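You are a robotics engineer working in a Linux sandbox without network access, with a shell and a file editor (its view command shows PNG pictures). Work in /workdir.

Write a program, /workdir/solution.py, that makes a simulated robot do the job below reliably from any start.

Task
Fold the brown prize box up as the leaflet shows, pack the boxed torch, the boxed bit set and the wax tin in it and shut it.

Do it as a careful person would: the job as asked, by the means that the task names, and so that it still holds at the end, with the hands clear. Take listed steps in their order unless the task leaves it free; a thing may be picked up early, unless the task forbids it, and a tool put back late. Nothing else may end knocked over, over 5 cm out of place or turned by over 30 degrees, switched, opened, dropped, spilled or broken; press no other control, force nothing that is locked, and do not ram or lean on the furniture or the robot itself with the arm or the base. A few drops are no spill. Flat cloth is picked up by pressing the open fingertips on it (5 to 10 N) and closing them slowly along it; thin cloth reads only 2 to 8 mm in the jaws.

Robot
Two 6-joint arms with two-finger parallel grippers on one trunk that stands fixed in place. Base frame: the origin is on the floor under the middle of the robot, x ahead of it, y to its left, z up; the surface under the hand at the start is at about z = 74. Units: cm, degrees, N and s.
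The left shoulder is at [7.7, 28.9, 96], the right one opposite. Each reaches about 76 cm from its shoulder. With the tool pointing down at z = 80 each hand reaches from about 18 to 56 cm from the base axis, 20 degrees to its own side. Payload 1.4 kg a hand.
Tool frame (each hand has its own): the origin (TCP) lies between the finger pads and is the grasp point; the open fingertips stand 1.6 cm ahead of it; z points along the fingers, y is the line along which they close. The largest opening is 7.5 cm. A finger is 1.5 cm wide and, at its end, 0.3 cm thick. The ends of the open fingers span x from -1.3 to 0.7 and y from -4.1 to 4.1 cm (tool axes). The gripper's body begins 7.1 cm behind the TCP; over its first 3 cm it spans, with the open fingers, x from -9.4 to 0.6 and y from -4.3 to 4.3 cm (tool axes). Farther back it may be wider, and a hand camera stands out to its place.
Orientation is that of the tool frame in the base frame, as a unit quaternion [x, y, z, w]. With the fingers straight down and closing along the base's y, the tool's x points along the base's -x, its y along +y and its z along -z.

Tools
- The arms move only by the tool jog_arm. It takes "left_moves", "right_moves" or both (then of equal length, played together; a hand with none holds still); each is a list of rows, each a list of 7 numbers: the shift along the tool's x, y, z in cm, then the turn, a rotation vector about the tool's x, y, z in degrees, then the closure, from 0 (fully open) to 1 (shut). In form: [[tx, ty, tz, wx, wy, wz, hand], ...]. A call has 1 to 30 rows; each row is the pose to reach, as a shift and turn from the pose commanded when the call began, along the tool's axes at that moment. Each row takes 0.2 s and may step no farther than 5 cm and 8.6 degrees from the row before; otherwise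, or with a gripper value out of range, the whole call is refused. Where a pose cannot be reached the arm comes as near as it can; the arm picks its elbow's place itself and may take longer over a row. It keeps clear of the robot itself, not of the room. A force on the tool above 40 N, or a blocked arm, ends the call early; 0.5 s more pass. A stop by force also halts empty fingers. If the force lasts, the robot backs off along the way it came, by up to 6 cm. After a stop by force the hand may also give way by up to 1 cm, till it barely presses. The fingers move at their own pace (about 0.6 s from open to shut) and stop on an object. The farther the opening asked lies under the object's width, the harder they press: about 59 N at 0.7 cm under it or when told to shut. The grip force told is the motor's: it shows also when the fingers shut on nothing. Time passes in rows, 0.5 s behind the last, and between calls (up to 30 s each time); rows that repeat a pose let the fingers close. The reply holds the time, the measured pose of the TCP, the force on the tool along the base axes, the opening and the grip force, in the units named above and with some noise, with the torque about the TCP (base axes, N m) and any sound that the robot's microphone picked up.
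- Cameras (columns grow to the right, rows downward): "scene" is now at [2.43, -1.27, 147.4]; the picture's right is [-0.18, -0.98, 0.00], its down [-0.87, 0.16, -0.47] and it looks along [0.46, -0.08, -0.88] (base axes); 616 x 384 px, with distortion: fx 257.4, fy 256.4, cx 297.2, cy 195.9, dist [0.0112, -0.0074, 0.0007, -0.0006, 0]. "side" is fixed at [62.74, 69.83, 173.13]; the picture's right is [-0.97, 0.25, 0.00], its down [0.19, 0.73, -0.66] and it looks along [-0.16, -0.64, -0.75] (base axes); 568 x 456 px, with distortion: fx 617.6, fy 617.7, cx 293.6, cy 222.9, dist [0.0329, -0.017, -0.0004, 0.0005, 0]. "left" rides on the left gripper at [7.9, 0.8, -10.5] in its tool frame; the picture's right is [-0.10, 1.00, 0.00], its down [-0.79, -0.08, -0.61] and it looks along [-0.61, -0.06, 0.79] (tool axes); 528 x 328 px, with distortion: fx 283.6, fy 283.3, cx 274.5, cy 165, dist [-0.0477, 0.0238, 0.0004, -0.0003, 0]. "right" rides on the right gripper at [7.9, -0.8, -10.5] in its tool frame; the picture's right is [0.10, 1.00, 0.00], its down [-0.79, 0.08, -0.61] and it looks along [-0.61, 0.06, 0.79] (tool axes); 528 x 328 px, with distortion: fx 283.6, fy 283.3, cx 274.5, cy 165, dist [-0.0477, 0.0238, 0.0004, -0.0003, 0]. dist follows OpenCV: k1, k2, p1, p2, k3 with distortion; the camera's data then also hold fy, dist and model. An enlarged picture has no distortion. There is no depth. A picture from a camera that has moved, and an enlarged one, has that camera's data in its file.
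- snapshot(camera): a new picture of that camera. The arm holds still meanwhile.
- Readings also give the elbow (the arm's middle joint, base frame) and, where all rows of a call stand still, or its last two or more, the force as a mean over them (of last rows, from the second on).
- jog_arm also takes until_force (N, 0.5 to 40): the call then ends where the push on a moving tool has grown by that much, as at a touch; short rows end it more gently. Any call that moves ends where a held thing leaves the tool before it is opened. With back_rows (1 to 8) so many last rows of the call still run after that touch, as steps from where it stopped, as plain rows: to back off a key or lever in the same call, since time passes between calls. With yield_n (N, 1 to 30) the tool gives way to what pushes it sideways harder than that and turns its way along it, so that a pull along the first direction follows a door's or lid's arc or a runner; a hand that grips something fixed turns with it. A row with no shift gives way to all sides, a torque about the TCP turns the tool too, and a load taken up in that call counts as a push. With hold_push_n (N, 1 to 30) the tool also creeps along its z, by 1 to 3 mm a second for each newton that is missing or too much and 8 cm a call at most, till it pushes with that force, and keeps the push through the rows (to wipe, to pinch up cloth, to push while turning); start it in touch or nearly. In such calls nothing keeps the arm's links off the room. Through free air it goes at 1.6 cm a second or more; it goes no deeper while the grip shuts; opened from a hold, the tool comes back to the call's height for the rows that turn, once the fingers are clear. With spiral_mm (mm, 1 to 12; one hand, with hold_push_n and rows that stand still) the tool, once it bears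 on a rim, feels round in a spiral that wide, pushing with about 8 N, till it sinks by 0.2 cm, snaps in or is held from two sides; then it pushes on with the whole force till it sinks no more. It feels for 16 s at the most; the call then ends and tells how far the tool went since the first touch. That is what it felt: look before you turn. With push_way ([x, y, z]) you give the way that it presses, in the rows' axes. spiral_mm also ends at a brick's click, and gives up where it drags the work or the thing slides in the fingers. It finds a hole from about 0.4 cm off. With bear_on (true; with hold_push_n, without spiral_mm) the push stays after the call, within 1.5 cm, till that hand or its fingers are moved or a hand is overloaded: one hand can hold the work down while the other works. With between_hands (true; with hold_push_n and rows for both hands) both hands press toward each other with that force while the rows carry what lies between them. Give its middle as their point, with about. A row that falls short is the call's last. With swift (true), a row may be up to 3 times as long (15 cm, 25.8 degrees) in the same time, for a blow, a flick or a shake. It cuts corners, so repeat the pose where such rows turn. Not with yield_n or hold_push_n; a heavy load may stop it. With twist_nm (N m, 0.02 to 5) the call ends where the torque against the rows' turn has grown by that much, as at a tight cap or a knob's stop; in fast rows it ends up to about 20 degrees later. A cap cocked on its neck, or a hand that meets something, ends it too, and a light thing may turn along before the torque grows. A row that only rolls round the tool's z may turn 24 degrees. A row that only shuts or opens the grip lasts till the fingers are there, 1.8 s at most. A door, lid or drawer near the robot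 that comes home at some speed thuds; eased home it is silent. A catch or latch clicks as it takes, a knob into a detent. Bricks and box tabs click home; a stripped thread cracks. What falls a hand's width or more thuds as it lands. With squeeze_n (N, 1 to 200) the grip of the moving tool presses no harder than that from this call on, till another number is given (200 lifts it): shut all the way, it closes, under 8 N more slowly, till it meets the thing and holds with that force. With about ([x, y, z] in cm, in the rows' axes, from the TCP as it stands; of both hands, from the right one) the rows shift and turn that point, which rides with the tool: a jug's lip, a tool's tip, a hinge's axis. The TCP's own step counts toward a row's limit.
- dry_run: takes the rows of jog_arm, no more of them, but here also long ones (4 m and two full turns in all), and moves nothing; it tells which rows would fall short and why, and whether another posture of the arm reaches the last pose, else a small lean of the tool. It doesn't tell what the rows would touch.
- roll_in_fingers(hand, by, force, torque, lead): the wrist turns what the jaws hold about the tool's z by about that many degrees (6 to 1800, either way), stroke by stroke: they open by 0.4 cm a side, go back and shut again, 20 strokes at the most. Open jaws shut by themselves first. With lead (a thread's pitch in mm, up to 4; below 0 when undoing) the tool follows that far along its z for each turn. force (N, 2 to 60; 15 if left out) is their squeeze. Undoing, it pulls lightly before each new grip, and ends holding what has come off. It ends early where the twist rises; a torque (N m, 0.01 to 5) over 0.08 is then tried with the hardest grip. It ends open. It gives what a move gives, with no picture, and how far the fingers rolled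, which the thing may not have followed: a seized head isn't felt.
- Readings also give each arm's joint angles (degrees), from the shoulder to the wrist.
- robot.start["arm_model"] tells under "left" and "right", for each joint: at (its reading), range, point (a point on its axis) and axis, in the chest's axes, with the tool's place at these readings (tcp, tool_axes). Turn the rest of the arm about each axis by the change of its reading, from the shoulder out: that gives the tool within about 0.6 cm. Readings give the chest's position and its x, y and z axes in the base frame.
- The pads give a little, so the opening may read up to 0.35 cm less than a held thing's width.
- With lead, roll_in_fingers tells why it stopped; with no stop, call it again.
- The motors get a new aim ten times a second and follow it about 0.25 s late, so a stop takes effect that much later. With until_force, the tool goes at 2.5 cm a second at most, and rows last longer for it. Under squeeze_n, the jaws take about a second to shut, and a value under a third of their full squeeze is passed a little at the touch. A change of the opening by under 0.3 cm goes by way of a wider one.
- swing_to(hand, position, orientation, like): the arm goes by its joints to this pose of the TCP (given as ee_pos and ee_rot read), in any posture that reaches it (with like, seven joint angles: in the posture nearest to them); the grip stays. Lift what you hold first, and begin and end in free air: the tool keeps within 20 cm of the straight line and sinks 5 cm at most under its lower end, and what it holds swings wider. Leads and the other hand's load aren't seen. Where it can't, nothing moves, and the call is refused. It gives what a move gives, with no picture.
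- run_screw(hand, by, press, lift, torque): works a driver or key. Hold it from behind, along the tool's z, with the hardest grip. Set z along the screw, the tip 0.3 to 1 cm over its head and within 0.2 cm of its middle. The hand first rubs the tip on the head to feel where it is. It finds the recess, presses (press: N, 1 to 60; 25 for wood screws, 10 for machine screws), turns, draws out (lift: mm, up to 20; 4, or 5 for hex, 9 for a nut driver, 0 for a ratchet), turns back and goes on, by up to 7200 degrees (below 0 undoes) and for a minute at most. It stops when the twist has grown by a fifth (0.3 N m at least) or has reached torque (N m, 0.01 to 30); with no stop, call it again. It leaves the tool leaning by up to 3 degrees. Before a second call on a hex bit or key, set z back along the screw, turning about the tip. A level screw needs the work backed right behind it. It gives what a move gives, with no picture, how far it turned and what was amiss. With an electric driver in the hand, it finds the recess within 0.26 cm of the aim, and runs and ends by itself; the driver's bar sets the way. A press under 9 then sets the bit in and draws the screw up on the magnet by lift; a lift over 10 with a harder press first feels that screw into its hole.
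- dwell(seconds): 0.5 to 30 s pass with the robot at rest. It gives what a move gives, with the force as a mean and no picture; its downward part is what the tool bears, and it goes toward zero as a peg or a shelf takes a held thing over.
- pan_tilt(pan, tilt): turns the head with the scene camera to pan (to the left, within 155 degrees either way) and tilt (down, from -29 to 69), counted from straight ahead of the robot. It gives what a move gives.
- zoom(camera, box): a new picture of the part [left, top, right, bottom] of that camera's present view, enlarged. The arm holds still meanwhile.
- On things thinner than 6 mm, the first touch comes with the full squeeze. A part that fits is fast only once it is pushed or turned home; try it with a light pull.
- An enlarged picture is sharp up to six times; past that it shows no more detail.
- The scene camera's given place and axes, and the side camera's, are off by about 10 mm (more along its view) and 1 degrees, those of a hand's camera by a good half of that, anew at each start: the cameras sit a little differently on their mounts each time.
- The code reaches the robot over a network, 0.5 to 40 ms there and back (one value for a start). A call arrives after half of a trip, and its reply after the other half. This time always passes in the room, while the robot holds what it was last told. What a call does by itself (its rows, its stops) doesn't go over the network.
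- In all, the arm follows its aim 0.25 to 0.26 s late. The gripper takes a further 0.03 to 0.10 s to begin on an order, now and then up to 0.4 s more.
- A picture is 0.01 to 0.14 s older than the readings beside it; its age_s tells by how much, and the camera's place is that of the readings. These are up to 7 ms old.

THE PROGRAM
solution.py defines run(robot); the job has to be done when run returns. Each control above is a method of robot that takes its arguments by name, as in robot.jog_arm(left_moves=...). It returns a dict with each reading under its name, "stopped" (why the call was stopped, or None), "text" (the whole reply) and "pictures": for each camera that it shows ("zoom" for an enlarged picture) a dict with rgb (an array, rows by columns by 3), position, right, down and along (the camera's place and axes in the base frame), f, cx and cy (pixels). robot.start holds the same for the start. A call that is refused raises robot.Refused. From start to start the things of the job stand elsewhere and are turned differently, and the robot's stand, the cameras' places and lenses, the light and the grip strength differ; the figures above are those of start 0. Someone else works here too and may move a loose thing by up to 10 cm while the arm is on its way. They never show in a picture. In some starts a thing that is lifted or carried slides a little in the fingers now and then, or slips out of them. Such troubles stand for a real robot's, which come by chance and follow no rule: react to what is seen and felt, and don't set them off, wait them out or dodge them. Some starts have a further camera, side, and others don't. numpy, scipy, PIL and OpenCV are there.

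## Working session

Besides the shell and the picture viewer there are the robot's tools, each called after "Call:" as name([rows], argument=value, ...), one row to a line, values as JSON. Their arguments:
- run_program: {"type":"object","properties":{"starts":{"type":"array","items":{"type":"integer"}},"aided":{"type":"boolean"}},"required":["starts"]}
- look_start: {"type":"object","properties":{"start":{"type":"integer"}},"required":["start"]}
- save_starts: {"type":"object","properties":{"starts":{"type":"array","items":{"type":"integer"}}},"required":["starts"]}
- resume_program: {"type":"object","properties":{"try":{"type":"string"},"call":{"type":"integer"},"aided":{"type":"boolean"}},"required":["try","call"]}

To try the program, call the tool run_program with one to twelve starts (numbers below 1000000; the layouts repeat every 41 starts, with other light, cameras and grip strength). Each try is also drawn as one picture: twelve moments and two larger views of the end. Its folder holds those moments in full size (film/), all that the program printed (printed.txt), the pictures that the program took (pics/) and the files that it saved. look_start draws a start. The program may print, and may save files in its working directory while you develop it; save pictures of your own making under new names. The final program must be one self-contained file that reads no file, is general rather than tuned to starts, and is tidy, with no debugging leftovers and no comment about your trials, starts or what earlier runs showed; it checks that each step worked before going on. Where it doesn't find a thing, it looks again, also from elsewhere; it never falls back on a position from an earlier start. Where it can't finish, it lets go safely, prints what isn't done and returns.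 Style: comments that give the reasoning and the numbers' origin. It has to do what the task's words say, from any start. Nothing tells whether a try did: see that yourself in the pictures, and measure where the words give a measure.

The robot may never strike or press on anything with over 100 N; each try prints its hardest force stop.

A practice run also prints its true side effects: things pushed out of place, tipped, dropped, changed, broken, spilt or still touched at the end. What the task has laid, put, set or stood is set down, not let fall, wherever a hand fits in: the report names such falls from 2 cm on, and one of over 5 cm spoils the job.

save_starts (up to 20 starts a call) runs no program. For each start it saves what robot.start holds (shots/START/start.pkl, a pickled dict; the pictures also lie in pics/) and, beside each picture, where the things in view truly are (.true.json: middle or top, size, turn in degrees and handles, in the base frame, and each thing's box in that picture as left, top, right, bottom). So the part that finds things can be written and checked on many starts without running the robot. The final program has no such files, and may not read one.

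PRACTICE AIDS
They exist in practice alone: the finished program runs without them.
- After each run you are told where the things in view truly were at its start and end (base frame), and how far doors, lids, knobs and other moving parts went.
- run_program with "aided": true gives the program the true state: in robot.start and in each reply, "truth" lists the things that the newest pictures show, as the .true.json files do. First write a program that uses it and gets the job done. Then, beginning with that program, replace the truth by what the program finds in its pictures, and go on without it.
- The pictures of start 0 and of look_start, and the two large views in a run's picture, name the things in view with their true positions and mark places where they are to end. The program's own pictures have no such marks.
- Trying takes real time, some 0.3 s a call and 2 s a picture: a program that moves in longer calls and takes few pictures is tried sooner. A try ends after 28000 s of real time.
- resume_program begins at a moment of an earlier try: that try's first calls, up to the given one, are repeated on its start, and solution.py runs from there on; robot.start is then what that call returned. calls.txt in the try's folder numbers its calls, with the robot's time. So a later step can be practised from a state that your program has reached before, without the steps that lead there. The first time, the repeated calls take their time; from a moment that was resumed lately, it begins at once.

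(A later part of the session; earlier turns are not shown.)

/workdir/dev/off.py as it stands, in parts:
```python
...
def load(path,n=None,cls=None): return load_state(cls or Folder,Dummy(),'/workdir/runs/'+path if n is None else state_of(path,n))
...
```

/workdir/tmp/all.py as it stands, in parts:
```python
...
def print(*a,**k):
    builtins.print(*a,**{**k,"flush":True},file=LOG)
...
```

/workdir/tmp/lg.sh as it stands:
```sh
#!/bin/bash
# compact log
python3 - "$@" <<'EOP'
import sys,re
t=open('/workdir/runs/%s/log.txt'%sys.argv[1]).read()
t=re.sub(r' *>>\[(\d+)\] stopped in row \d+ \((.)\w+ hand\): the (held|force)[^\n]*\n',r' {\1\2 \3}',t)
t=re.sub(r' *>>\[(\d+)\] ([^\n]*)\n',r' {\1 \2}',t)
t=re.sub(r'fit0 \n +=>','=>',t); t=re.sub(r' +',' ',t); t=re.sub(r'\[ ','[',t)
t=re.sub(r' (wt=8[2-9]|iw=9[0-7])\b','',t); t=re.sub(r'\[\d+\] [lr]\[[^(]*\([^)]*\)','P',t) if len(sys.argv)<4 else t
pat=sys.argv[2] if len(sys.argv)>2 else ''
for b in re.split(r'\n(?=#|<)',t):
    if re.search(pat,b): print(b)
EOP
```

View /workdir/tmp/m.png

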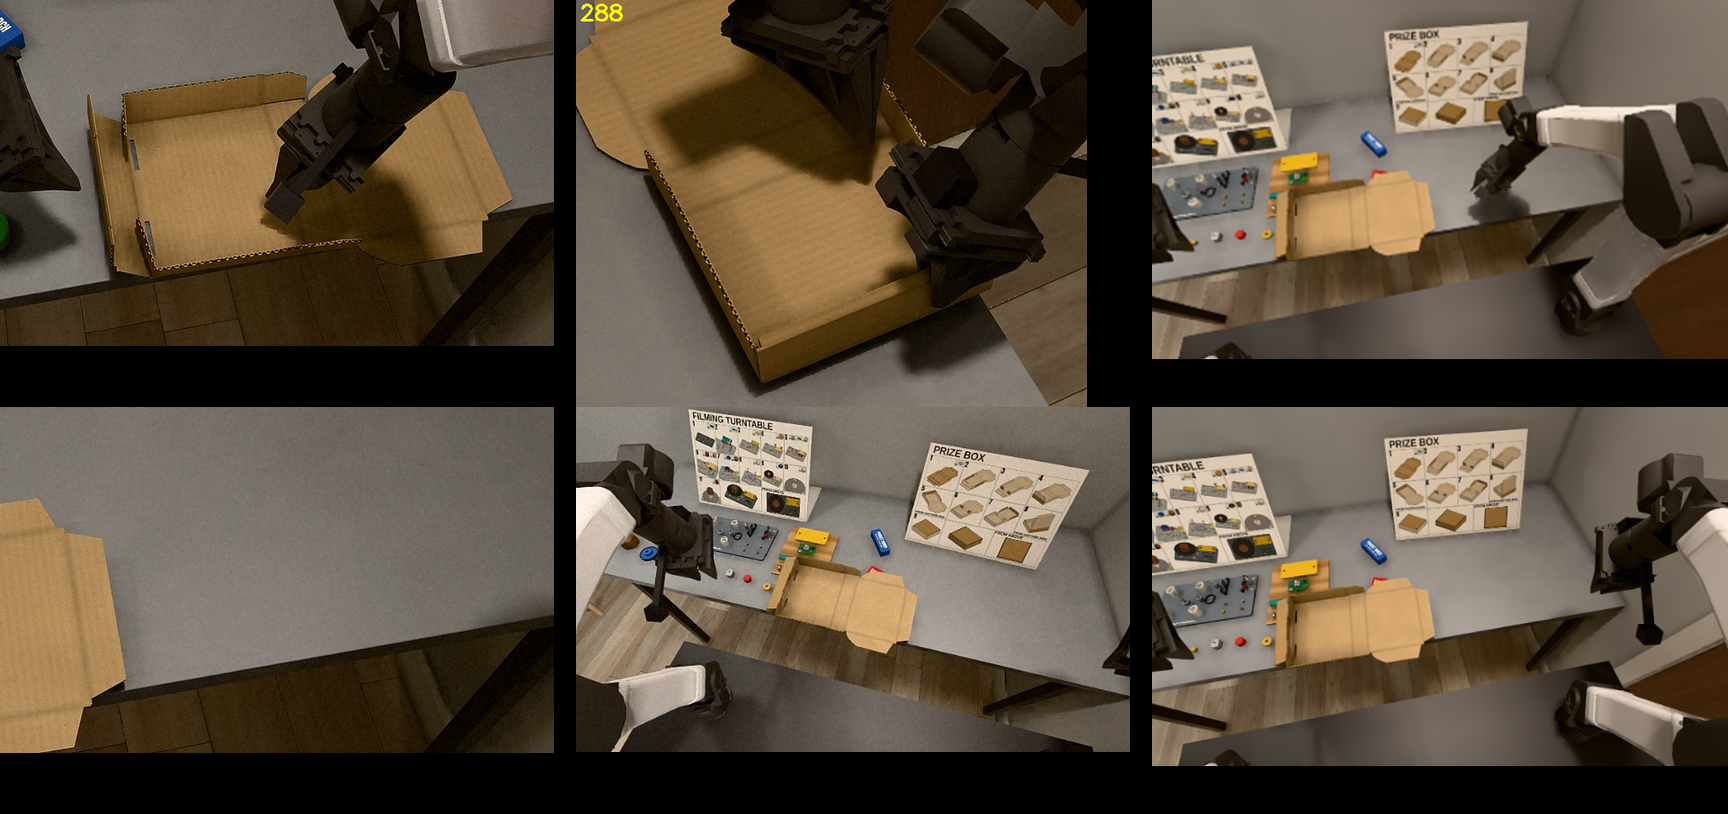

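```bash
cd /workdir && cat dev/vw.py | head -40; python - <<'E'
import pickle
S=pickle.load(open('runs/096_start29/states.pkl','rb'))
print(type(S), len(S))
k=list(S)[-1] if isinstance(S,dict) else -1
print(k, S[k] if not isinstance(S[k],dict) else {a:(str(b)[:150]) for a,b in S[k].items()})
E
cat src/60_plan.py
```

```text
import sys;sys.path.insert(0,'/workdir/dev')
from off import *
def vw(run,n):
    d=pickle.load(open(f'/workdir/runs/{run}/view_{n:04d}.pkl','rb'))
    return View(dict(rgb=d['rgb'],f=d['focal'][0],fy=d['focal'][1],cx=d['centre'][0]+.5,cy=d['centre'][1]+.5,dist=d['dist']),Pose(d['p'],d['R']),[PLATE]*(d['cam']=='scene'))
def st(run,n): return dec(pickle.load(open(f'/workdir/runs/{run}/states.pkl','rb'))[n]['state'])
def show(run,n,m):
    v=vw(run,n); s=st(run,m); M=BoxMatch(v,s['_card'].pose.p,s['table_edge']); mask=filled(M.brown.shape,silhouettes(v.project,s['_card']).values())
    im=v.rgb.copy(); im[(mask>0)&(M.brown<-.5)]=(255,0,0); im[(mask==0)&(M.brown>.5)]=(0,0,255); im[(mask>0)&(M.brown==0)]//=2; return im
if __name__=='__main__': save([show('095_start21',141,142),show('095_start21',70,71),show('095_start9',132,133),show('095_start9',53,53)],2,0.9,'/workdir/tmp/o.png')
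<class 'dict'> 287
310 {'n': '310', 't': '596.1', 'truth': "{'brown prize box': {'name': 'brown prize box', 'centre': [40.4, 20.9, 76.0], 'size': [17.3, 15.3, 0.3], 'yaw': 179.0, 'tilt': 10, 'foot_top_z': [74.1", 'key': '[np.float64(25.75), np.float64(36.1), np.float64(101.72), np.float64(25.77), np.float64(-36.69), np.float64(101.83)]', 'state': "{'arms': {'left': ('__obj__', 'Arm', {'name': 'left', 'side': 1, 'foot': array([ 6., 30., 96.]), 'parked': array([ 17., -20., 112.,  70.,   0.,   0.])"}


# ------------------------------------------------------------------ choosing how to reach

HOLD_FORCE = V(0, 0, -16)         # a crease resists with 3 to 5 N; this pins the box against that
TABLE_FRICTION = 0.7              # of card on the table top
SINK = 0.35             # a pressing hand aims this much too low, so that it has landed before it pushes
# Places for a pinning finger that keep it clear of the raised walls.
FLOOR_SPOTS = np.array([(x, y, CARD) for x in (-4.5, 0, 4.5) for y in (-4, 3)])


def finger_edges(opening):
    """Points on the outer edges of both fingers, about the fingertips."""
    back = np.arange(0, 7.7, 0.1)
    thick = opening / 2 + np.interp(back, (0, 3, 7.7), (0.15, 0.75, 2.4))
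    return np.vstack([np.c_[x, side * thick, -back] for x in (0.55 + 0 * back, -0.55 - back) for side in (-1, 1)])


def lifted(pose):
    """A pose raised so that the lower corner of the fingertips comes where their middle was."""
    return pose.shifted(V(0, 0, 0.55 * abs(pose.R[2, 0])))


def up(place, height):
    return stop(place[0].shifted(V(0, 0, height)), place[1])


def landing(place):
    """Stops that bring the fingers down on a place softly."""
    return [up(place, height) for height in (1.4, 0.7, 0.3, 0, 0)]


def apart(a, b):
    """The least distance between two sets of balls."""
    return (cdist(a[:, :3], b[:, :3]) - a[:, 3:] - b[:, 3]).min()


def cart_gap(arm, q, opening):
    """How far a posture is from being refused for nearing the robot's cart (fitted to dry runs).
    The robot judges this without the calibration."""
    x, _, z, radius = arm_balls(arm, q, opening, 0 * arm.errors).T
    return (np.hypot(np.maximum(x - 15.4, 0), np.maximum(z - 83.6, 0)) - radius).min() - 2


def elbow_room(gap):
    """The score for arms that come this near each other."""
    return np.where(gap > ARM_GAP, (gap - ARM_GAP) / 3, -np.inf)


class NoRoom(Trouble):
    """The arms can't do a step where the box now lies."""


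class Stroke:
    """One way for a hand to do something: its stops, the box's state at each, and a rating.
    The other hand is at work beside it for the first `shared` stops."""

    def __init__(self, hand, stops, cards, cost=0.0, detail=None, shared=None):
        self.hand, self.stops, self.cards, self.cost, self.detail = hand, stops, cards, cost, detail
        self.shared = shared or len(stops)
        self.score, self.balls, self.joints, self.touched = 1 - cost, None, [], ()

    def add_cost(self, extra):
        self.cost, self.score = self.cost + extra, self.score - extra


def holding_down(hand, cards, poses, opening, force, cost):
    """The stroke that comes down on the box, presses on it through these poses, and rises again."""
    drag = -force[2] * TABLE_FRICTION * unit(poses[-1].p - poses[0].p)
    stops = [stop(lifted(pose), opening, force + drag * (k > 0)) for k, pose in enumerate(poses)]
    return Stroke(hand, [up(stops[0], 6), *stops, up(stops[-1], 6)], [cards[0], *cards, cards[0]], cost)


def allowed(strokes, touched):
    """Let the fingers touch these things in these strokes."""
    for stroke in strokes:
        stroke.touched = touched
    return strokes


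class Planner(Rig):
    """Chooses strokes that the arms can do, and ways to them."""

    def __init__(self, robot):
        super().__init__(robot)
        self.items, self._card = [], None
        self.leaflet, self.table_edge, self.wall, self.clutter = None, None, None, None
        self.chance = np.random.default_rng(0)
        self.variety = 0.0          # chance costs make a further try at a step differ from the last
        self.demand = 0             # rather than do with a lower score than this, the box is moved

    @property
    def card(self):
        """The state that the box is taken to be in. What is packed goes along with it."""
        return self._card

    @card.setter
    def card(self, card):
        for item in self.items:
            if item.packed:
                item.pose = card.pose @ self._card.pose.inv() @ item.pose
        self._card = card

    def along_table(self, points):
        """How far to the left these points lie, measured along the table's front edge."""
        return (self.table_edge.inv() @ points)[..., 1]

    def inside_edge(self, points):
        """How far behind that edge they lie."""
        return (self.table_edge.inv() @ points)[..., 0]

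    def room_gap(self, balls):
        """The least distance of these balls to the robot's mounting plate, to the leaflet, which leans
        back by about 25 degrees, to the right-hand limit, and to low things left of the items."""
        (x, _, z), local = balls[:, :3].T, self.leaflet.inv() @ balls[:, :3]
        y = self.along_table(balls[:, :3])
        plate = np.hypot(np.maximum(x - 11.5, 0), np.maximum(z - 97, 0))
        leaflet = np.maximum(0.4 * local[:, 2] - local[:, 0], local[:, 1])
        clutter = np.maximum(self.clutter - y, z - TABLE - 4)
        return (np.min([plate, leaflet, y - self.wall, clutter], 0) - balls[:, 3]).min()

    def vary(self, strokes):
        for stroke, extra in zip(strokes, self.chance.uniform(0, self.variety, len(strokes))):
            stroke.add_cost(extra)

    def gaps(self, balls, card, touched=()):
        """From each ball to the nearest panel or item, other than those named."""
        gaps = card.distance(balls[:, :3], [name for name in PANELS if name not in touched])
        for item in self.items:
            if item.name not in touched:
                gaps = np.minimum(gaps, item.distance(balls[:, :3]))
        return gaps - balls[:, 3]

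    def rate(self, stroke):
        """Score a stroke: 1 less its cost if it has room everywhere. Only the fingers may come
        near the things that it names as touched."""
        arm, count = self.arms[stroke.hand], len(stroke.stops)
        stroke.score, joints, score, swept = -np.inf, [], 1.0, []
        for pose, _, push in stroke.stops:
            q = arm.joints_for(pose)
            score = min(score, (min(arm.margin(q), arm.margin(q + arm.strain(q, push))) - 2) / 6)
            if score < 0 or not arm.errors.any():           # an arm does no work before it is calibrated
                return
            joints.append(q)
        wrist, widest = np.array(joints)[:, 3:], max(place[1] for place in stroke.stops)
        for k in np.unique(np.r_[1, stroke.shared - 1, np.linspace(0, count - 1, 7).astype(int),
                                 wrist.argmin(0), wrist.argmax(0)]):
            q, card, (_, opening, push) = joints[k], stroke.cards[k], stroke.stops[k]
            balls, strained = arm_balls(arm, q, opening), q + arm.strain(q, push)
            body = balls[FINGER_BALLS:]
            score = min(score, self.gaps(balls, card, stroke.touched).min() / 0.6, self.gaps(body, card).min() / 1.2,
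                        (body[:, 2] - body[:, 3] - TABLE - 2).min() / 1.2, self.room_gap(balls) / 1.5,
                        cart_gap(arm, strained, widest) / 0.5)
            if score < 0:
                return
            if k < stroke.shared:
                swept.append(balls)
                stroke.joints.append(strained)
        stroke.score, stroke.balls = score - stroke.cost, np.unique(np.vstack(swept), axis=0)

    def attitudes(self, hand, place):
        """Hand axes worth trying at a place, each with a small cost for leaning."""
        arm = self.arms[hand]
        bearing = atan2(*(arm.foot - place)[1::-1])
        leans = [(0, 0), *product((18, 36, 50), (-80, -40, 0, 40, 80))]
        for (lean, toward), facing in product(leans, range(-100, 101, 25)):
            R = RZ(bearing) @ tool(facing, lean, toward)
            if arm.margin(arm.joints_for(Pose(place, R))) > 4:
                yield R, lean / 300

    def holds(self, hand, cards, spots, force=HOLD_FORCE):
        """Ways to press shut fingers on one of these spots while the box goes through these states."""
        strokes = []
        for spot in spots:
            places = [card.pose @ spot - V(0, 0, SINK) for card in cards]
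            if self.inside_edge(V(*places)).min() < 1.5:
                continue
            for R, cost in self.attitudes(hand, places[0] + V(0, 0, 6)):
                strokes.append(holding_down(hand, cards, [Pose(place, R) for place in places], 0, force, cost))
        touched = [name for name in PANELS if cards[0].distance(cards[0].pose @ spots, [name]).min() < 0.6]
        return allowed(strokes, touched)

    def refused(self, *strokes):
        """Those of these strokes, done one after the other, that the robot's own collision check would stop."""
        aims, rows = {stroke.hand: self.arms[stroke.hand].aim for stroke in strokes}, []
        for stroke in strokes:
            for q in [*np.linspace(aims[stroke.hand], stroke.joints[0], 4)[1:-1], *stroke.joints[:13]]:
                aims[stroke.hand] = q
                rows.append(dict(aims))
        stopped = self.dry_run(rows)
        return [stroke for stroke in strokes if stroke.hand in stopped]

    def best_alone(self, strokes):
        """The stroke with the best score. Rating only lowers a score, so few need to be rated."""
        self.vary(strokes)
        while strokes and (stroke := max(strokes, key=lambda stroke: stroke.score)).score > self.demand:
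            if stroke.balls is None:
                self.rate(stroke)
            elif self.refused(stroke):
                stroke.score = -np.inf
            else:
                self.noted((stroke.score, stroke))
                return stroke
        raise NoRoom("no hand can get there")

    def best_pair(self, strokes, holds):
        """The stroke and hold with the best score that have room beside each other."""
        self.vary(strokes + holds)
        standing = np.array([arm_balls(arm := self.arms[hold.hand], arm.joints_for(hold.stops[1][0]), 0) for hold in holds])
        hands = np.array([hold.hand for hold in holds])
        room = np.full((len(strokes), len(holds)), np.inf)
        while room.size:
            scores = np.minimum(np.add.outer(*([way.score for way in ways] for ways in (strokes, holds))) - 1, room)
            row, column = np.unravel_index(scores.argmax(), scores.shape)
            stroke, hold = strokes[row], holds[column]
            if scores.max() <= self.demand:
                break
            if stroke.balls is None:
                self.rate(stroke)
            elif room[row, column] == np.inf:
                mates = standing[hands != stroke.hand, FINGER_BALLS - 3:]
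                gaps = cdist(mates[..., :3].reshape(-1, 3), stroke.balls[:, :3]) - stroke.balls[:, 3]
                room[row] = -np.inf
                room[row, hands != stroke.hand] = elbow_room((gaps.min(1).reshape(mates.shape[:2]) - mates[..., 3]).min(1))
            elif hold.balls is None:
                self.rate(hold)
            elif (exact := elbow_room(apart(stroke.balls, hold.balls))) < scores.max():
                room[row, column] = exact
            elif refused := self.refused(hold, stroke):
                refused[0].score = -np.inf
            else:
                self.noted((scores.max(), stroke, hold))
                return stroke, hold
        raise NoRoom("the hands have no room to work together")

    def pin(self, *holds):
        self.run({hold.hand: self.line(hold.hand, [*landing(hold.stops[1]), hold.stops[1]], 8) for hold in holds})

    def unpin(self, *holds):
        self.run({hold.hand: self.line(hold.hand, [up(hold.stops[-2], 0), hold.stops[-1]]) for hold in holds})

    def route(self, hand, place, mate_joints):
        """A path through free air to a stop, round whatever is in the way."""
        arm = self.arms[hand]
        opening = max(place[1], arm.asked_opening)
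        mate = arm_balls(self.arms[other(hand)], mate_joints, FULL_OPENING)

        def room(q):
            balls = arm_balls(arm, q, opening)
            return min(self.gaps(balls, self.card).min(), (balls[:, 2] - balls[:, 3]).min() - TABLE - 4,
                       self.room_gap(balls), cart_gap(arm, q, opening) + 1, apart(balls, mate) - ARM_GAP + 1,
                       joint_margin(q))

        start, end = arm.aim, arm.joints_for(place[0])
        needed = min(2.0, room(start) - 0.3, room(end) - 0.3)
        chance, vias = np.random.default_rng(0), []
        for attempt in range(300):
            path = self.through(hand, vias + [end], place[1])
            if all(room(q) > needed - attempt / 150 for q, *_ in path):
                return path
            shares = sorted(chance.uniform(0, 1, 1 + attempt % 2))
            pull = chance.uniform(0.1, min(1, 0.3 + attempt / 20), 6)
            vias = [(1 - pull) * (start + share * (end - start)) + pull * arm.parked for share in shares]
        raise Trouble("there is no free way for the %s hand" % hand)

    def travel(self, places):
        """Bring hands to their stops, together if they keep clear of each other that way."""
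        joints, paths = {hand: arm.q for hand, arm in self.arms.items()}, {}
        for hand, place in places.items():
            paths[hand] = self.route(hand, place, joints[other(hand)])
            joints[hand] = paths[hand][-1][0]
        if len(paths) == 2 and all(apart(*(arm_balls(self.arms[hand], *aims[hand][:2]) for hand in HANDS)) > ARM_GAP + 1
                                   for aims in in_step(paths)):
            return self.run(paths)
        for hand, path in paths.items():
            self.run({hand: path})

    def rest(self, *hands):
        """Park these hands. If they are stopped on the way, they go on from where they have got to."""
        for _ in range(4):
            for arm in map(self.arms.get, hands):
                arm.trim = np.zeros(6)
                arm.lost |= abs(arm.q - arm.aim).max() > 2.5        # more than friction accounts for
                self.realign(arm.name)
            away = {hand: stop(arm.tip_at(arm.parked), arm.asked_opening) for hand, arm in self.arms.items()
                    if hand in hands and abs(arm.aim - arm.parked).max() > 3}
            if not away:
                return
            with suppress(Trouble):
                self.travel(away)
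        raise Trouble("the hands could not be taken away")
```

```bash
cd /workdir && cat dev/harness.py | head -120; python - <<'E'
import pickle
S=pickle.load(open('runs/096_start29/states.pkl','rb'))
for n in range(268,298):
    if n in S:
        b=S[n]['truth']['brown prize box']
        print(n,S[n]['t'],b['centre'],b['yaw'],b.get('tilt'),[round(float(x),1) for x in S[n]['key']])
print(b)
E
grep -n "\[276\]\|\[283\]" runs/096_start29/log.txt | cut -c1-400
```

```text
# ================================================================== development harness
import pickle, glob, os, traceback, time as _time
np.set_printoptions(precision=2, suppress=True, linewidth=170)
import builtins
LOG=None
def print(*a,**k):
    builtins.print(*a,**{**k,"flush":True},file=LOG)
real_run=run
class Spy:
    def __init__(s, robot):
        s._r=robot; s.start=robot.start; s.Refused=robot.Refused; s.n=0; s.t=robot.start.get('time',0); s.truth={}; s.fresh=[]; s.rich=robot.start.get('truth',[]); s.note(robot.start)
    def note(s,r):
        s.t=r.get('time',s.t); s.last=r
        if r.get('truth'):
            s.fresh=r['truth']
            if not hasattr(s,'rich') or sum(t['name'].endswith(('side','front wall','back wall')) for t in s.fresh)>1: s.rich=s.fresh
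            for t in r['truth']: s.truth[t['name']]=t
    def __getattr__(s,name):
        f=getattr(s._r,name)
        def call(**k):
            r=f(**k); s.n+=1; s.note(r)
            if name in('jog_arm','dwell','swing_to'):
                for l in r['text'].split('\n'):
                    if not l.startswith(('time','left_','right_','chest','head pan','left joints allow','right joints allow','stops so far')): print(f'  >>[{s.n}]',l[:150])
            return r
        return call
def short(n): return ''.join(w[0] for w in n[16:].split()).upper()
def angles(spy):
    return ' '.join(f"{short(t['name'])}={t['now']:.0f}" for t in sorted(spy.fresh,key=lambda t:t['name']) if 'now' in t and abs(t['now'])>0.5 and t['name'].startswith('brown'))+' '+' '.join(f"box{t['centre']} {t['yaw']} {t['tilt']}" for t in spy.fresh if t['name']=='brown prize box')
def enc(o):
    if isinstance(o,View): return ('__obj__','View',enc({k:(v if k!='rgb' else v.shape) for k,v in vars(o).items() if k in('rgb','pose','focal','centre','dist','cast')}))
    if type(o).__module__==Pose.__module__ and hasattr(o,'__dict__'): return ('__obj__',type(o).__name__,enc(vars(o)))
    if isinstance(o,dict): return {k:enc(v) for k,v in o.items()}
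    if isinstance(o,list): return [enc(v) for v in o]
    if type(o) is tuple: return tuple(enc(v) for v in o)
    if isinstance(o,np.ndarray): return o.copy()
    return o
def dec(o):
    if type(o) is tuple and len(o)==3 and isinstance(o[0],str) and o[0]=='__obj__':
        x=object.__new__(globals()[o[1]]); x.__dict__.update(dec(o[2]))
        if o[1]=='View' and type(x.rgb) is tuple: x.rgb=np.zeros(x.rgb,np.uint8)
        return x
    if isinstance(o,dict): return {k:dec(v) for k,v in o.items()}
    if isinstance(o,list): return [dec(v) for v in o]
    if type(o) is tuple: return tuple(dec(v) for v in o)
    return o
STATES={}
def keep(job):
    r=job.robot; STATES[r.n]=dict(n=r.n,t=r.t,truth=dict(r.truth),key=[*job.arms['left'].read_pose.p,*job.arms['right'].read_pose.p],state=enc({k:v for k,v in vars(job).items() if k not in('robot','last_look')}))
def mark(job,name):
    keep(job); print(f'== {name}: call {job.robot.n} t {job.robot.t}')
def load_state(cls,robot,d):
    if isinstance(d,str): d=pickle.load(open(d,'rb'))
    job=object.__new__(cls); job.__dict__.update(dec(d['state'])); job.robot=robot; job._card=vars(job).get('card') or job._card; robot.n=d['n']; robot.truth={**d['truth'],**robot.truth}
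    if 'mock' in vars(robot._r):
        for h,a in job.arms.items(): robot._r.put(h,a.commanded.p,a.commanded.R)
    return job
def state_of(run,n):
    return pickle.load(open(glob.glob(f'/workdir/runs/{run:03d}_*/states.pkl')[0],'rb'))[n]
def resume(cls,robot):
    """find the logged state that matches robot.start"""
    if 'mock' in vars(robot._r): return load_state(cls,robot,state_of(*robot._r.at))
    key=V(*robot.start['left_ee_pos'],*robot.start['right_ee_pos'])
    for f in sorted(glob.glob('/workdir/runs/*/index.pkl'))[::-1]:
        hits=[n for n,t,k in pickle.load(open(f,'rb')) if -0.06<robot.start['time']-t<1.5 and abs(key-k).max()<0.15]
        if hits:
            print('resumed',f.split('/')[-2],hits[-1]); return load_state(cls,robot,pickle.load(open(f.replace('index','states'),'rb'))[hits[-1]])
    raise Exception('no state')
def run(robot):
    global LOG
    if not hasattr(robot,'mock') or 'mock' not in vars(robot): LOG=open('log.txt','w')
    robot=Spy(robot); t0=_time.time()
    try: script(robot)
    finally:
        pickle.dump(STATES,open('states.pkl','wb')); pickle.dump([(n,d['t'],d['key']) for n,d in STATES.items()],open('index.pkl','wb'))
        builtins.print(f'end call {robot.n} t {robot.t} cpu {_time.process_time():.0f}')
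def peek(job,tag,at=(0,0,2),w=40,cam='side'):
    if cam in HANDS: job.hand_view(cam)
    elif cam in job.lenses:
        L=job.lenses[cam]; P=job.card.pose@V(*at); c=L.project(P); size=V(*L.rgb.shape[1::-1]); h=size/size[0]*w/2*L.focal[0]/(L.pose.inv()@P)[2]
        c=np.clip(c,h,size-h); im=job.robot.zoom(camera=cam,box=[float(v) for v in (*(c-h),*(c+h))])["pictures"]["zoom"]["rgb"]; cv2.imwrite(f"peek_{job.robot.n:04d}.png",cv2.putText(im[...,::-1].copy(),str(job.robot.n),(4,22),0,0.8,(0,255,255),2))
    B=job.card.pose.inv(); keep(job)
    print(f'[{job.robot.n}]',tag,*[f"{h[0]}{(B@a.tip).p.round(1)}e{(B.R@(a.tip.p-a.target.p)).round(1)}o{a.opening:.1f}" for h,a in job.arms.items() if abs(a.aim-a.parked).max()>3 and (a.push[2]>-15 or a.opening>0.3)],brief(true_card(job.robot.truth.values()),job.card) if job.robot.truth else '')
def true_box(job):
    t=job.robot.truth['brown prize box']; return on_table(*t['centre'][:2],t['yaw']-180)
def now(job,n): return job.robot.truth['brown prize box '+n]['now']
TN=lambda n:'brown prize box '+n.replace('near','right').replace('far','left').replace('wing','lid wing')
def true_card(things,old=None):
    T={t['name']:t for t in things}; ang=dict(old.angles) if old else {}
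    ang.update({n:T[TN(n)]['now'] for n in PANELS if TN(n) in T})
    c=Card(Pose(),ang); src=[];dst=[]
    for n,p in PANELS.items():
        k='brown prize box' if n=='floor' else TN(n)
        if k in T and (n in('floor','near side','far side','front wall','back wall') or TN(p.parent) in T and n in('lid','near front ear','far front ear','near back ear','far back ear')): src.append((c.frame[n]@((p.low+p.high)/2))[:2]); dst.append(T[k]['centre'][:2])
    src=np.array(src);dst=np.array(dst); a=src-src.mean(0);b=dst-dst.mean(0)
    yaw=atan2((a[:,0]*b[:,1]-a[:,1]*b[:,0]).sum(),(a*b).sum()); p=dst.mean(0)-RZ(yaw)[:2,:2]@src.mean(0)
    return Card(on_table(*p,yaw),ang)
def brief(c,old=None): return f"({c.pose.p[0]:.1f},{c.pose.p[1]:.1f},{c.pose.yaw:.1f}) "+' '.join(f"{''.join(w[0] for w in n.split()) if 'wing' not in n else n[0]+'W'}={a:.0f}" for n,a in c.angles.items() if abs(a-(old.angles[n] if old else 0))>1.5)
VIEWS=[]
class Logged:
    def take(s,r):
        super().take(r); keep(s); return r
    @property
    def mock(s): return 'mock' in vars(s.robot._r)
    def log_view(s,v,cam):
        if not s.mock:
            keep(s); pickle.dump(dict(n=s.robot.n,cam=cam,rgb=v.rgb,focal=v.focal,centre=v.centre,dist=v.dist,p=v.pose.p,R=v.pose.R,fresh=s.robot.fresh),open(f'view_{s.robot.n:04d}.pkl','wb'))
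        return v
    def head_view(s,*a,**k): return s.log_view(super().head_view(*a,**k),'scene')
    def hand_view(s,h): return s.log_view(super().hand_view(h),h)
    def peek(s,at=(0,0,3),w=36,cam='side'):
        if not s.mock: peek(s,'',at,w,cam)
    def note(s,tag,hand,*names):
        a=s.arms[hand]; print(f"{tag}:"+','.join(f"{s.robot.truth[TN(n)]['now']:.0f}" if TN(n) in s.robot.truth else '' for n in dict.fromkeys(names))+(f"/{a.opening:.1f}" if a.push[2]<-15 else 'e%.1f,%.1f'%tuple((s.card.crease[names[0]].R.T@(a.tip.p-a.target.p))[::2])),end=' ')
    def noted(s,best):
        B=s.card.pose.inv(); print('<%.2f'%best[0],*[f"{k.hand[0]}{(B@k.stops[1][0].p)[:2].round().astype(int)}z{(-10*B.R@k.stops[1][0].R[:,2])[:2].round().astype(int)}" for k in best[1:]],end='> ')
    def note_cal(s,arm,shots,offs): print('cal',arm.name,*['%d/%.1f'%(len(o),np.sqrt(np.mean(o**2))) for o in offs],arm.errors[:9].round(1))
    def note_fit(s,m): print('fit%.0f'%m,end=' ')
    def note_gain(s,g): print('gain%.1f'%g*int(g>0.3),end=' ')
268 546.2 [41.1, -14.9, 74.1] 179.0 0 [36.6, -8.1, 79.3, 36.1, -19.5, 75.6]
269 546.9 [41.1, -14.9, 74.1] 179.0 0 [36.6, -8.1, 79.3, 36.1, -19.5, 75.6]
270 547.6 [41.1, -14.9, 74.1] 179.0 0 [36.6, -8.0, 79.2, 36.1, -19.5, 75.6]
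271 548.4 [41.1, -14.9, 74.1] 179.0 0 [36.5, -7.9, 79.1, 36.1, -19.5, 75.6]
272 549.3 [41.1, -14.9, 74.1] 179.0 0 [36.4, -8.1, 78.9, 36.1, -19.5, 75.6]
273 550.0 [41.1, -14.9, 74.1] 179.0 0 [36.5, -8.1, 78.9, 36.1, -19.5, 75.6]
274 550.8 [41.1, -14.9, 74.1] 179.0 0 [36.5, -8.1, 78.9, 36.1, -19.5, 75.6]
275 551.5 [41.1, -14.9, 74.1] 179.0 0 [36.5, -8.1, 78.9, 36.1, -19.5, 75.6]
276 553.2 [41.1, -14.0, 74.3] 179.0 1 [36.7, -7.7, 76.2, 36.4, -18.7, 76.1]
277 554.6 [41.1, -14.0, 74.2] 179.0 0 [36.7, -7.6, 76.2, 36.5, -19.0, 75.9]
278 555.4 [41.1, -14.0, 74.2] 179.0 0 [36.7, -7.6, 76.2, 36.5, -18.8, 76.1]
279 559.9 [41.1, -13.8, 74.1] 180.0 0 [36.5, -7.0, 75.9, 36.2, -19.1, 75.6]
280 561.2 [41.1, -13.8, 74.1] 180.0 0 [36.6, -7.1, 76.0, 36.1, -19.1, 75.7]
281 562.1 [41.1, -13.8, 74.2] 180.0 1 [36.6, -7.2, 76.3, 36.1, -19.1, 75.7]
282 564.4 [41.0, -13.7, 74.4] -180.0 2 [36.0, -6.9, 77.0, 36.1, -19.1, 75.7]
283 567.0 [41.0, -14.0, 75.1] 179.0 3 [36.0, -7.0, 77.8, 36.2, -18.9, 80.8]
284 567.9 [41.0, -13.9, 75.0] 179.0 3 [36.1, -6.9, 77.8, 36.2, -18.9, 80.8]
285 568.6 [41.0, -14.0, 75.0] 179.0 2 [36.1, -6.9, 77.8, 36.2, -19.0, 80.8]
286 570.1 [41.0, -14.1, 75.1] 179.0 2 [36.1, -7.1, 77.9, 36.1, -18.9, 80.8]
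287 571.4 [41.1, -14.0, 74.9] 179.0 3 [36.2, -7.1, 78.0, 36.1, -18.9, 80.8]
288 571.4 [41.1, -14.0, 74.9] 179.0 3 [36.2, -7.1, 78.0, 36.1, -18.9, 80.8]
289 572.9 [41.2, -13.6, 74.6] 178.0 2 [36.2, -7.4, 78.5, 36.1, -18.9, 80.8]
290 574.9 [41.1, -13.1, 80.3] 178.0 14 [36.4, -7.2, 86.0, 36.1, -18.9, 80.8]
291 576.4 [41.1, -13.1, 80.3] 177.0 15 [36.4, -7.2, 86.0, 36.0, -18.8, 80.8]
292 578.1 [41.1, -13.1, 80.3] 177.0 15 [36.4, -7.2, 86.0, 36.0, -18.7, 87.8]
293 578.9 [41.1, -13.1, 80.3] 177.0 15 [36.4, -7.2, 86.0, 36.0, -18.7, 87.8]
294 582.8 [40.4, 20.9, 76.0] 179.0 10 [25.8, 36.0, 101.7, 36.0, -18.7, 87.8]
295 585.1 [40.4, 20.9, 76.0] 179.0 10 [25.8, 36.1, 101.7, 25.8, -36.7, 101.8]
296 585.1 [40.4, 20.9, 76.0] 179.0 10 [25.8, 36.1, 101.7, 25.8, -36.7, 101.8]
{'name': 'brown prize box', 'centre': [40.4, 20.9, 76.0], 'size': [17.3, 15.3, 0.3], 'yaw': 179.0, 'tilt': 10, 'foot_top_z': [74.1, 77.9]}
39:#252 roll front wall  <0.66 l[-4  7]z[-6  0] r[7 7]z[0 0]> <0.76 l[-4 13]z[-2  6] r[-4 -4]z[-2 -3]>  :86,4,62,88e-0.2,0.1 0:84,7,81,88,76e-0.6,-0.2 1:93,7,83,103,76/3.8 9:93,10,88,103,79/3.7   >>[276] stopped in row 1 (right hand): the force on the tool passed its limit at 40 N (the readings are from after the stop); the commanded pose is now the me
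40:0:90,23,125,90,86/2.9 0:90,30,126,90,86e-0.6,-2.3 0:90,31,126,90,86e-0.5,-1.8   >>[283] right hand out of reach, approached as far as the arm can: row 9 (row 9: the arm would meet the other arm; short by 0.7 cm and 0.0 degrees)
41:  >>[283] stopped in row 9 (left hand): the held thing left the tool; the commanded pose is now the measured one
```

```bash
cd /workdir && for s in 9 21 50 17 62 63 70 11 69; do echo "== $s"; bash tmp/lg.sh 096_start$s 'force|TROUBLE T|roll front|lock tabs' | cut -c1-520; done
```

```text
== 9
#62 fetch <1.00 r[0 -6]z[0 0]> {67r force}fit2 
 => [74 124s] (40.4,-20.5,-37.0) ns=3 T (40.5,-20.6,-37.0) ns=0 
look (41.0,-20.0,-36.8) leaf (56.9,-33.5,-48.8) edge (31.2,-10.3,-44.8) -49 25
cal left 170/0.5 156/0.3 147/0.2 100/0.5 179/0.3 116/0.5 139/0.3 118/0.4 92/0.5 103/0.6 65/0.3 [0.1 -0. 1.1 0.5 -0.6 1.9 1.2 -1.1 -0.3]
=> [109 180s] (41.1,-20.1,-36.9) T (41.1,-20.1,-36.9) 
cal right 106/0.5 93/0.4 146/0.4 91/0.4 95/0.4 112/0.4 138/0.6 92/0.4 120/0.5 69/0.6 95/0.4 156/0.6 [0.1 0.1 1.3 3.1 -0.3 1.6 2.4 -0.8 -0.4]
fit1 
 => [136 238s] (41.1,-20.1,-36.9) ns=3 T (41.1,-20.1,-36.9) ns=0 
room [56.95 -33.48 74. ] -48.8317971132003 [31.21 -10.27 74. ] -44.8317971132003 -48.76777188005645 24.59245476615778
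#318 roll front wall <0.69 l[-6 7]z[-5 0] r[7 7]z[0 0]> <0.83 l[-6 13]z[0 6] r[-4 -4]z[-1 -6]> :90,4,61,90e-0.1,-0.1 0:90,5,83,90,77e-0.3,-0.5 0:91,6,88,91,77/3.7 8:91,13,101,92,79/3.7 9:91,22,109,92,82/2.8 8:89,30,114,89,84/2.2 8:90,35,118,90,85/1.8 0.8:90,72,108e-0.2,-0.0 {352 heard: click, click}=> [359 701s] (40.6,-12.2,-15.0) fw=90 wt=90 ns=90 nfe=90 fs=90 ffe=90 T (40.6,-12.3,-14.8) nW=1 
#440 bend near wing <0.93 r[-9 -19]z[-3 0]> {445r force}0.23:71e0.3,0.3 0.2:133e0.8,0.2 => [454 917s] (40.5,-10.4,-4.6) nW=76 T (40.7,-10.5,-4.6) nbe=91 
== 21
#319 roll front wall <0.71 l[-6 7]z[-5 0] r[7 7]z[2 -3]> <0.83 l[-6 13]z[0 6] r[-4 -4]z[0 -6]> :92,5,58,99e-0.0,-0.2 0:91,8,81,92,77e-0.3,-0.6 0:92,8,86,95,77/3.7 6:91,12,102,92,79/3.7 8:90,19,112,90,82/2.8 8:89,27,115,89,84/2.3 8:90,34,118,90,85/1.9 {346l held} {347 stopped (left hand): the held thing left the tool; the commanded pose is now the measured one}0.8:90,70,111e-0.1,0.0 {351 heard: click, click}=> [359 710s] (37.4,-12.1,-15.5) fw=90 wt=90 ns=90 nfe=90 fs=90 ffe=90 T (37.4,-12.1,-15.8) fbe=-5 
#422 bend near wing <0.87 r[-9 -17]z[-3 0]> {426r force}TROUBLE Trouble a move was stopped (stopped in row 6 (right hand): the force on the tool passed its limit at 40 N (the readings are from
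P nbe=85 fbe=89
=> [434 882s] (37.8,-10.3,-8.6) T (37.8,-10.2,-8.5) nbe=85 fbe=89 
== 50
#348 roll front wall <0.78 l[-6 7]z[-5 0] r[7 7]z[0 0]> <0.83 l[-6 13]z[0 6] r[-4 -4]z[-1 -6]> :91,3,60,94e0.0,-0.1 0:89,9,85,91,76e-0.4,-0.7 0:91,8,88,94,76/3.7 5:91,13,102,92,79/3.7 8:91,21,111,91,82/2.8 8:89,30,115,89,84/2.2 8:90,37,118,90,85/1.8 {379l held}0.8:90,69,111e-0.0,-0.1 0.8:90,70,110e-0.1,-0.0 {394 heard: click, click}=> [401 796s] (41.1,-10.0,-10.7) fw=90 wt=90 ns=90 nfe=90 fs=90 ffe=90 T (41.2,-10.0,-10.7) nW=0 fbe=-4 
#472 bend near wing <0.75 r[-9 -19]z[-3 0]> {477r force}0.39:57e-0.2,-0.1 0.2:132e0.9,0.1 => [486 991s] (40.0,-8.6,0.9) nW=76 T (40.2,-8.6,0.6) nbe=89 fs=92 
== 17
#203 roll front wall <0.77 l[-4 7]z[-6 0] r[7 7]z[0 0]> <0.85 l[-4 13]z[0 6] r[-5 -4]z[-2 -6]> :92,6,59,94e-0.1,-0.1 0:89,6,81,89,74e-0.5,-0.3 1:91,9,86,92,76/3.8 8:91,14,99,92,79/3.8 {222l held}5:89,28,117,90,84/2.8 0:90,45,124,90,86/1.4 0:91,50,123,90,87e0.6,-1.9 {228l held}0.8:91,71,100e0.2,0.1 0.8:90,71,109e0.2,0.3 {248 heard: click, click}=> [255 530s] (37.8,-10.3,-1.7) fw=90 wt=90 ns=90 nfe=90 fs=90 ffe=90 T (37.7,-10.3,-1.5) 
#317 bend near wing <0.66 r[-9 -19]z[-3 0]> {322r force}0.2:71e0.4,0.2 0.2:125e0.9,0.2 => [331 715s] (35.5,-7.2,15.7) nW=73 T (35.5,-7.2,15.9) nW=71 
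== 62
#332 roll front wall <0.74 l[-6 7]z[-5 0] r[7 7]z[0 0]> <0.83 l[-6 13]z[0 6] r[-5 -4]z[-1 -6]> :91,5,59,92e-0.2,-0.1 0:91,5,74,91,76e-0.4,-0.1 1:92,7,84,97,76/3.8 3:89,20,111,89,82/3.7 0:89,32,114,89,84/2.8 0:89,39,117,90,85e0.2,-1.2 0:91,50,123,90,86e-0.2,-1.0 {352l held} {353 stopped (left hand): the held thing left the tool; the commanded pose is now the measured one} {364 left hand out of reach, approached as far as the arm can: row 3 (row 3: the arm would meet the other arm; short by 0.5 cm and 7.0 degrees)}TR
P wt=70 iw=100 nW=0
=> [375 733s] (39.4,-11.9,-13.2) fw=60 wt=18 iw=80 ns=81 ffe=87 T (39.5,-12.0,-13.4) fw=53 wt=38 iw=69 ns=79 nW=0 fs=79 ffe=83 
#375 roll front wall <0.63 l[-6 7]z[-5 0] r[7 7]z[0 0]> <0.66 l[-6 8]z[0 7] r[-4 -4]z[-1 -6]> :92,31,64,99e-0.0,-0.1 0:92,31,64,98,79e-0.0,-0.1 0:91,29,76,94,79e0.0,-0.3 0:91,25,91,93,80/3.7 {387l held}0:89,47,107,89,85/2.7 0:89,51,111,90,86e0.7,-2.2 {392l held}0:90,57,119,90,87e0.4,-1.8 0.8:90,70,110e0.2,-0.4 {403 heard: click, click}=> [410 797s] (39.6,-12.3,-13.3) fw=90 wt=90 ns=90 nfe=90 fs=90 ffe=90 T (39.3,-12.2,-12.9) nW=0 
#684 pack boxed torch <-0.76 r[25 -16]z[-5 4]> grip 3.43 [-0.4 0.2] P bw=40 lf=77 nbe=87
TROUBLE Trouble the boxed torch met something on its way down
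P bw=0 l=0 lf=77 nbe=87 fbe=81
fit40 fit40 
 => [703 1481s] (34.0,-13.5,-29.8) fw=20 bw=43 fW=82 T (35.8,-10.3,-22.8) fw=89 bw=10 l=4 lf=77 nbe=87 nW=69 fbe=81 fW=78 [34.4 2.9] [23.3 7.6] [12.8 -44.5]
#755 roll front wall <0.57 l[-4 7]z[-6 0] r[7 7]z[0 0]> <0.35 l[-4 8]z[-3 6] r[0 -4]z[0 -3]> :91,85,94,90e-1.0,-0.7 0:91,85,94,90,91e-1.0,-0.8 0:89,84,94,90,91e-0.9,-1.9 0:89,84,94,90,91/3.7 0:89,84,94,90,91/2.7 0:89,84,94,90,91e-1.2,-2.2 {770l held}0:90,82,98,90,91e-1.2,-1.8 0.8:91,86,94e-0.4,-0.7 0.8:90,89,92e-0.4,-0.4 0.7:90,89,91e-0.3,-0.3 {812l held} {813 stopped (left hand): the held thing left the tool; the commanded pose is now the measured one}0.9:91,88,92e-0.0,0.1 0.8:90,88,92e-0.1,-0.1 0.7:90,89,92e0.0,0
 => [859 1712s] (39.1,-10.7,-17.9) fw=56 l=2 T (39.6,-8.8,-11.2) fw=89 bw=12 l=5 lf=76 ns=91 nbe=86 nW=69 fbe=82 fW=77 

== 63
#267 roll front wall <0.62 l[0 7]z[-6 0] r[7 7]z[3 -5]> <0.91 l[0 13]z[0 6] r[-5 -4]z[-1 -3]> :90,3,59,90e0.1,-0.1 0:90,5,82,90,76e-0.2,-0.5 0:91,5,88,91,76/3.8 7:91,13,101,92,79/3.7 9:91,21,109,92,82/2.8 9:89,27,114,89,83/2.2 9:90,39,118,90,85/1.6 0.8:90,73,107e-0.1,-0.0 {299 heard: click, click}=> [306 605s] (38.2,-10.1,-1.8) fw=90 wt=90 ns=90 nfe=90 fs=90 ffe=90 T (38.3,-10.1,-1.9) 
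#494 pack boxed bit set <1.00 l[25 18]z[0 0]> grip 4.14 [-0.2 0. ] {501l held}TROUBLE Trouble a move was stopped (stopped in row 12 (left hand): the held thing left the tool; the commanded pose is now the measured 
P nbe=91
=> [509 1043s] (37.6,-6.8,14.8) T (37.7,-6.8,15.3) nbe=91 [2.2 -3.6] [15.5 19.5] [10.1 15.3]
== 70
#264 roll front wall <0.71 l[-6 7]z[-5 0] r[7 7]z[0 0]> <0.64 l[-6 13]z[0 6] r[-5 -4]z[1 -6]> :88,5,62,89e-0.1,-0.1 0:86,10,86,91,75e-0.4,-0.6 0:92,10,87,98,77/3.8 2:89,15,108,90,81/3.8 0:89,20,112,89,82/3.3 0:89,27,115,89,84e0.5,-0.6 0:89,37,117,90,85e0.5,-0.4 {292l held}0.8:90,70,110e-0.1,-0.2 {297 heard: click, click}=> [304 611s] (41.4,-14.5,1.0) fw=90 wt=90 ns=90 nfe=90 fs=90 ffe=90 T (41.5,-14.5,0.8) fbe=-4 
== 11
#216 roll front wall <0.72 l[-6 7]z[-5 0] r[7 7]z[0 0]> <0.77 l[-6 13]z[2 6] r[-4 -4]z[-1 -3]> :91,5,60,95e-0.0,-0.1 0:88,6,82,89,78e-0.4,-0.3 0:91,8,89,95,78/3.7 5:91,15,103,92,80/3.7 5:89,19,110,89,81/3.0 5:89,25,114,89,83/2.4 5:89,32,116,89,84e0.6,0.1 {244l held} {245 stopped (left hand): the held thing left the tool; the commanded pose is now the measured one}0.8:90,70,110e0.1,0.1 {249 heard: click, click}=> [257 525s] (41.3,-11.7,1.4) fw=90 wt=90 ns=90 nfe=90 fs=90 ffe=90 T (41.2,-11.7,1.6) 
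== 69
#253 roll front wall <0.63 l[-4 7]z[-6 0] r[7 7]z[1 -3]> <0.85 l[-4 13]z[0 6] r[-4 -4]z[-3 -5]> :91,5,56,93e-0.0,0.1 0:90,6,73,93,73e-0.2,0.0 2:91,8,86,95,76/3.8 9:91,12,100,92,80/3.8 {275l held}3:90,32,118,90,85/2.8 0:90,37,121,90,86/2.2 0:91,50,122,90,87e0.2,-1.9 {281l held} {282 stopped (left hand): the held thing left the tool; the commanded pose is now the measured one} {292l held} {296 heard: click, click}0.8:90,83,98e-0.3,-0.6 => [304 610s] (43.8,-11.5,5.4) fw=90 wt=90 ns=90 nfe=90 fs=90 ffe=90 T (43.9,-11.4
#467 raise back wall <0.24 r[3 -27]z[-2 -2] l[4 3]z[-4 5]> {471 stopped in row 12 (left hand): the arm was blocked (hand on something outside); the commanded pose is now the measured one}TROUBLE Trouble a move was stopped (stopped in row 12 (left hand): the arm was blocked (hand on something outside); the commanded pose i
P bw=20 l=-2 nbe=87 nW=67 fbe=85
=> [481 997s] (44.2,-9.8,10.6) bw=13 l=7 fbe=86 T (44.3,-9.7,10.5) bw=19 l=-2 nW=66 
```

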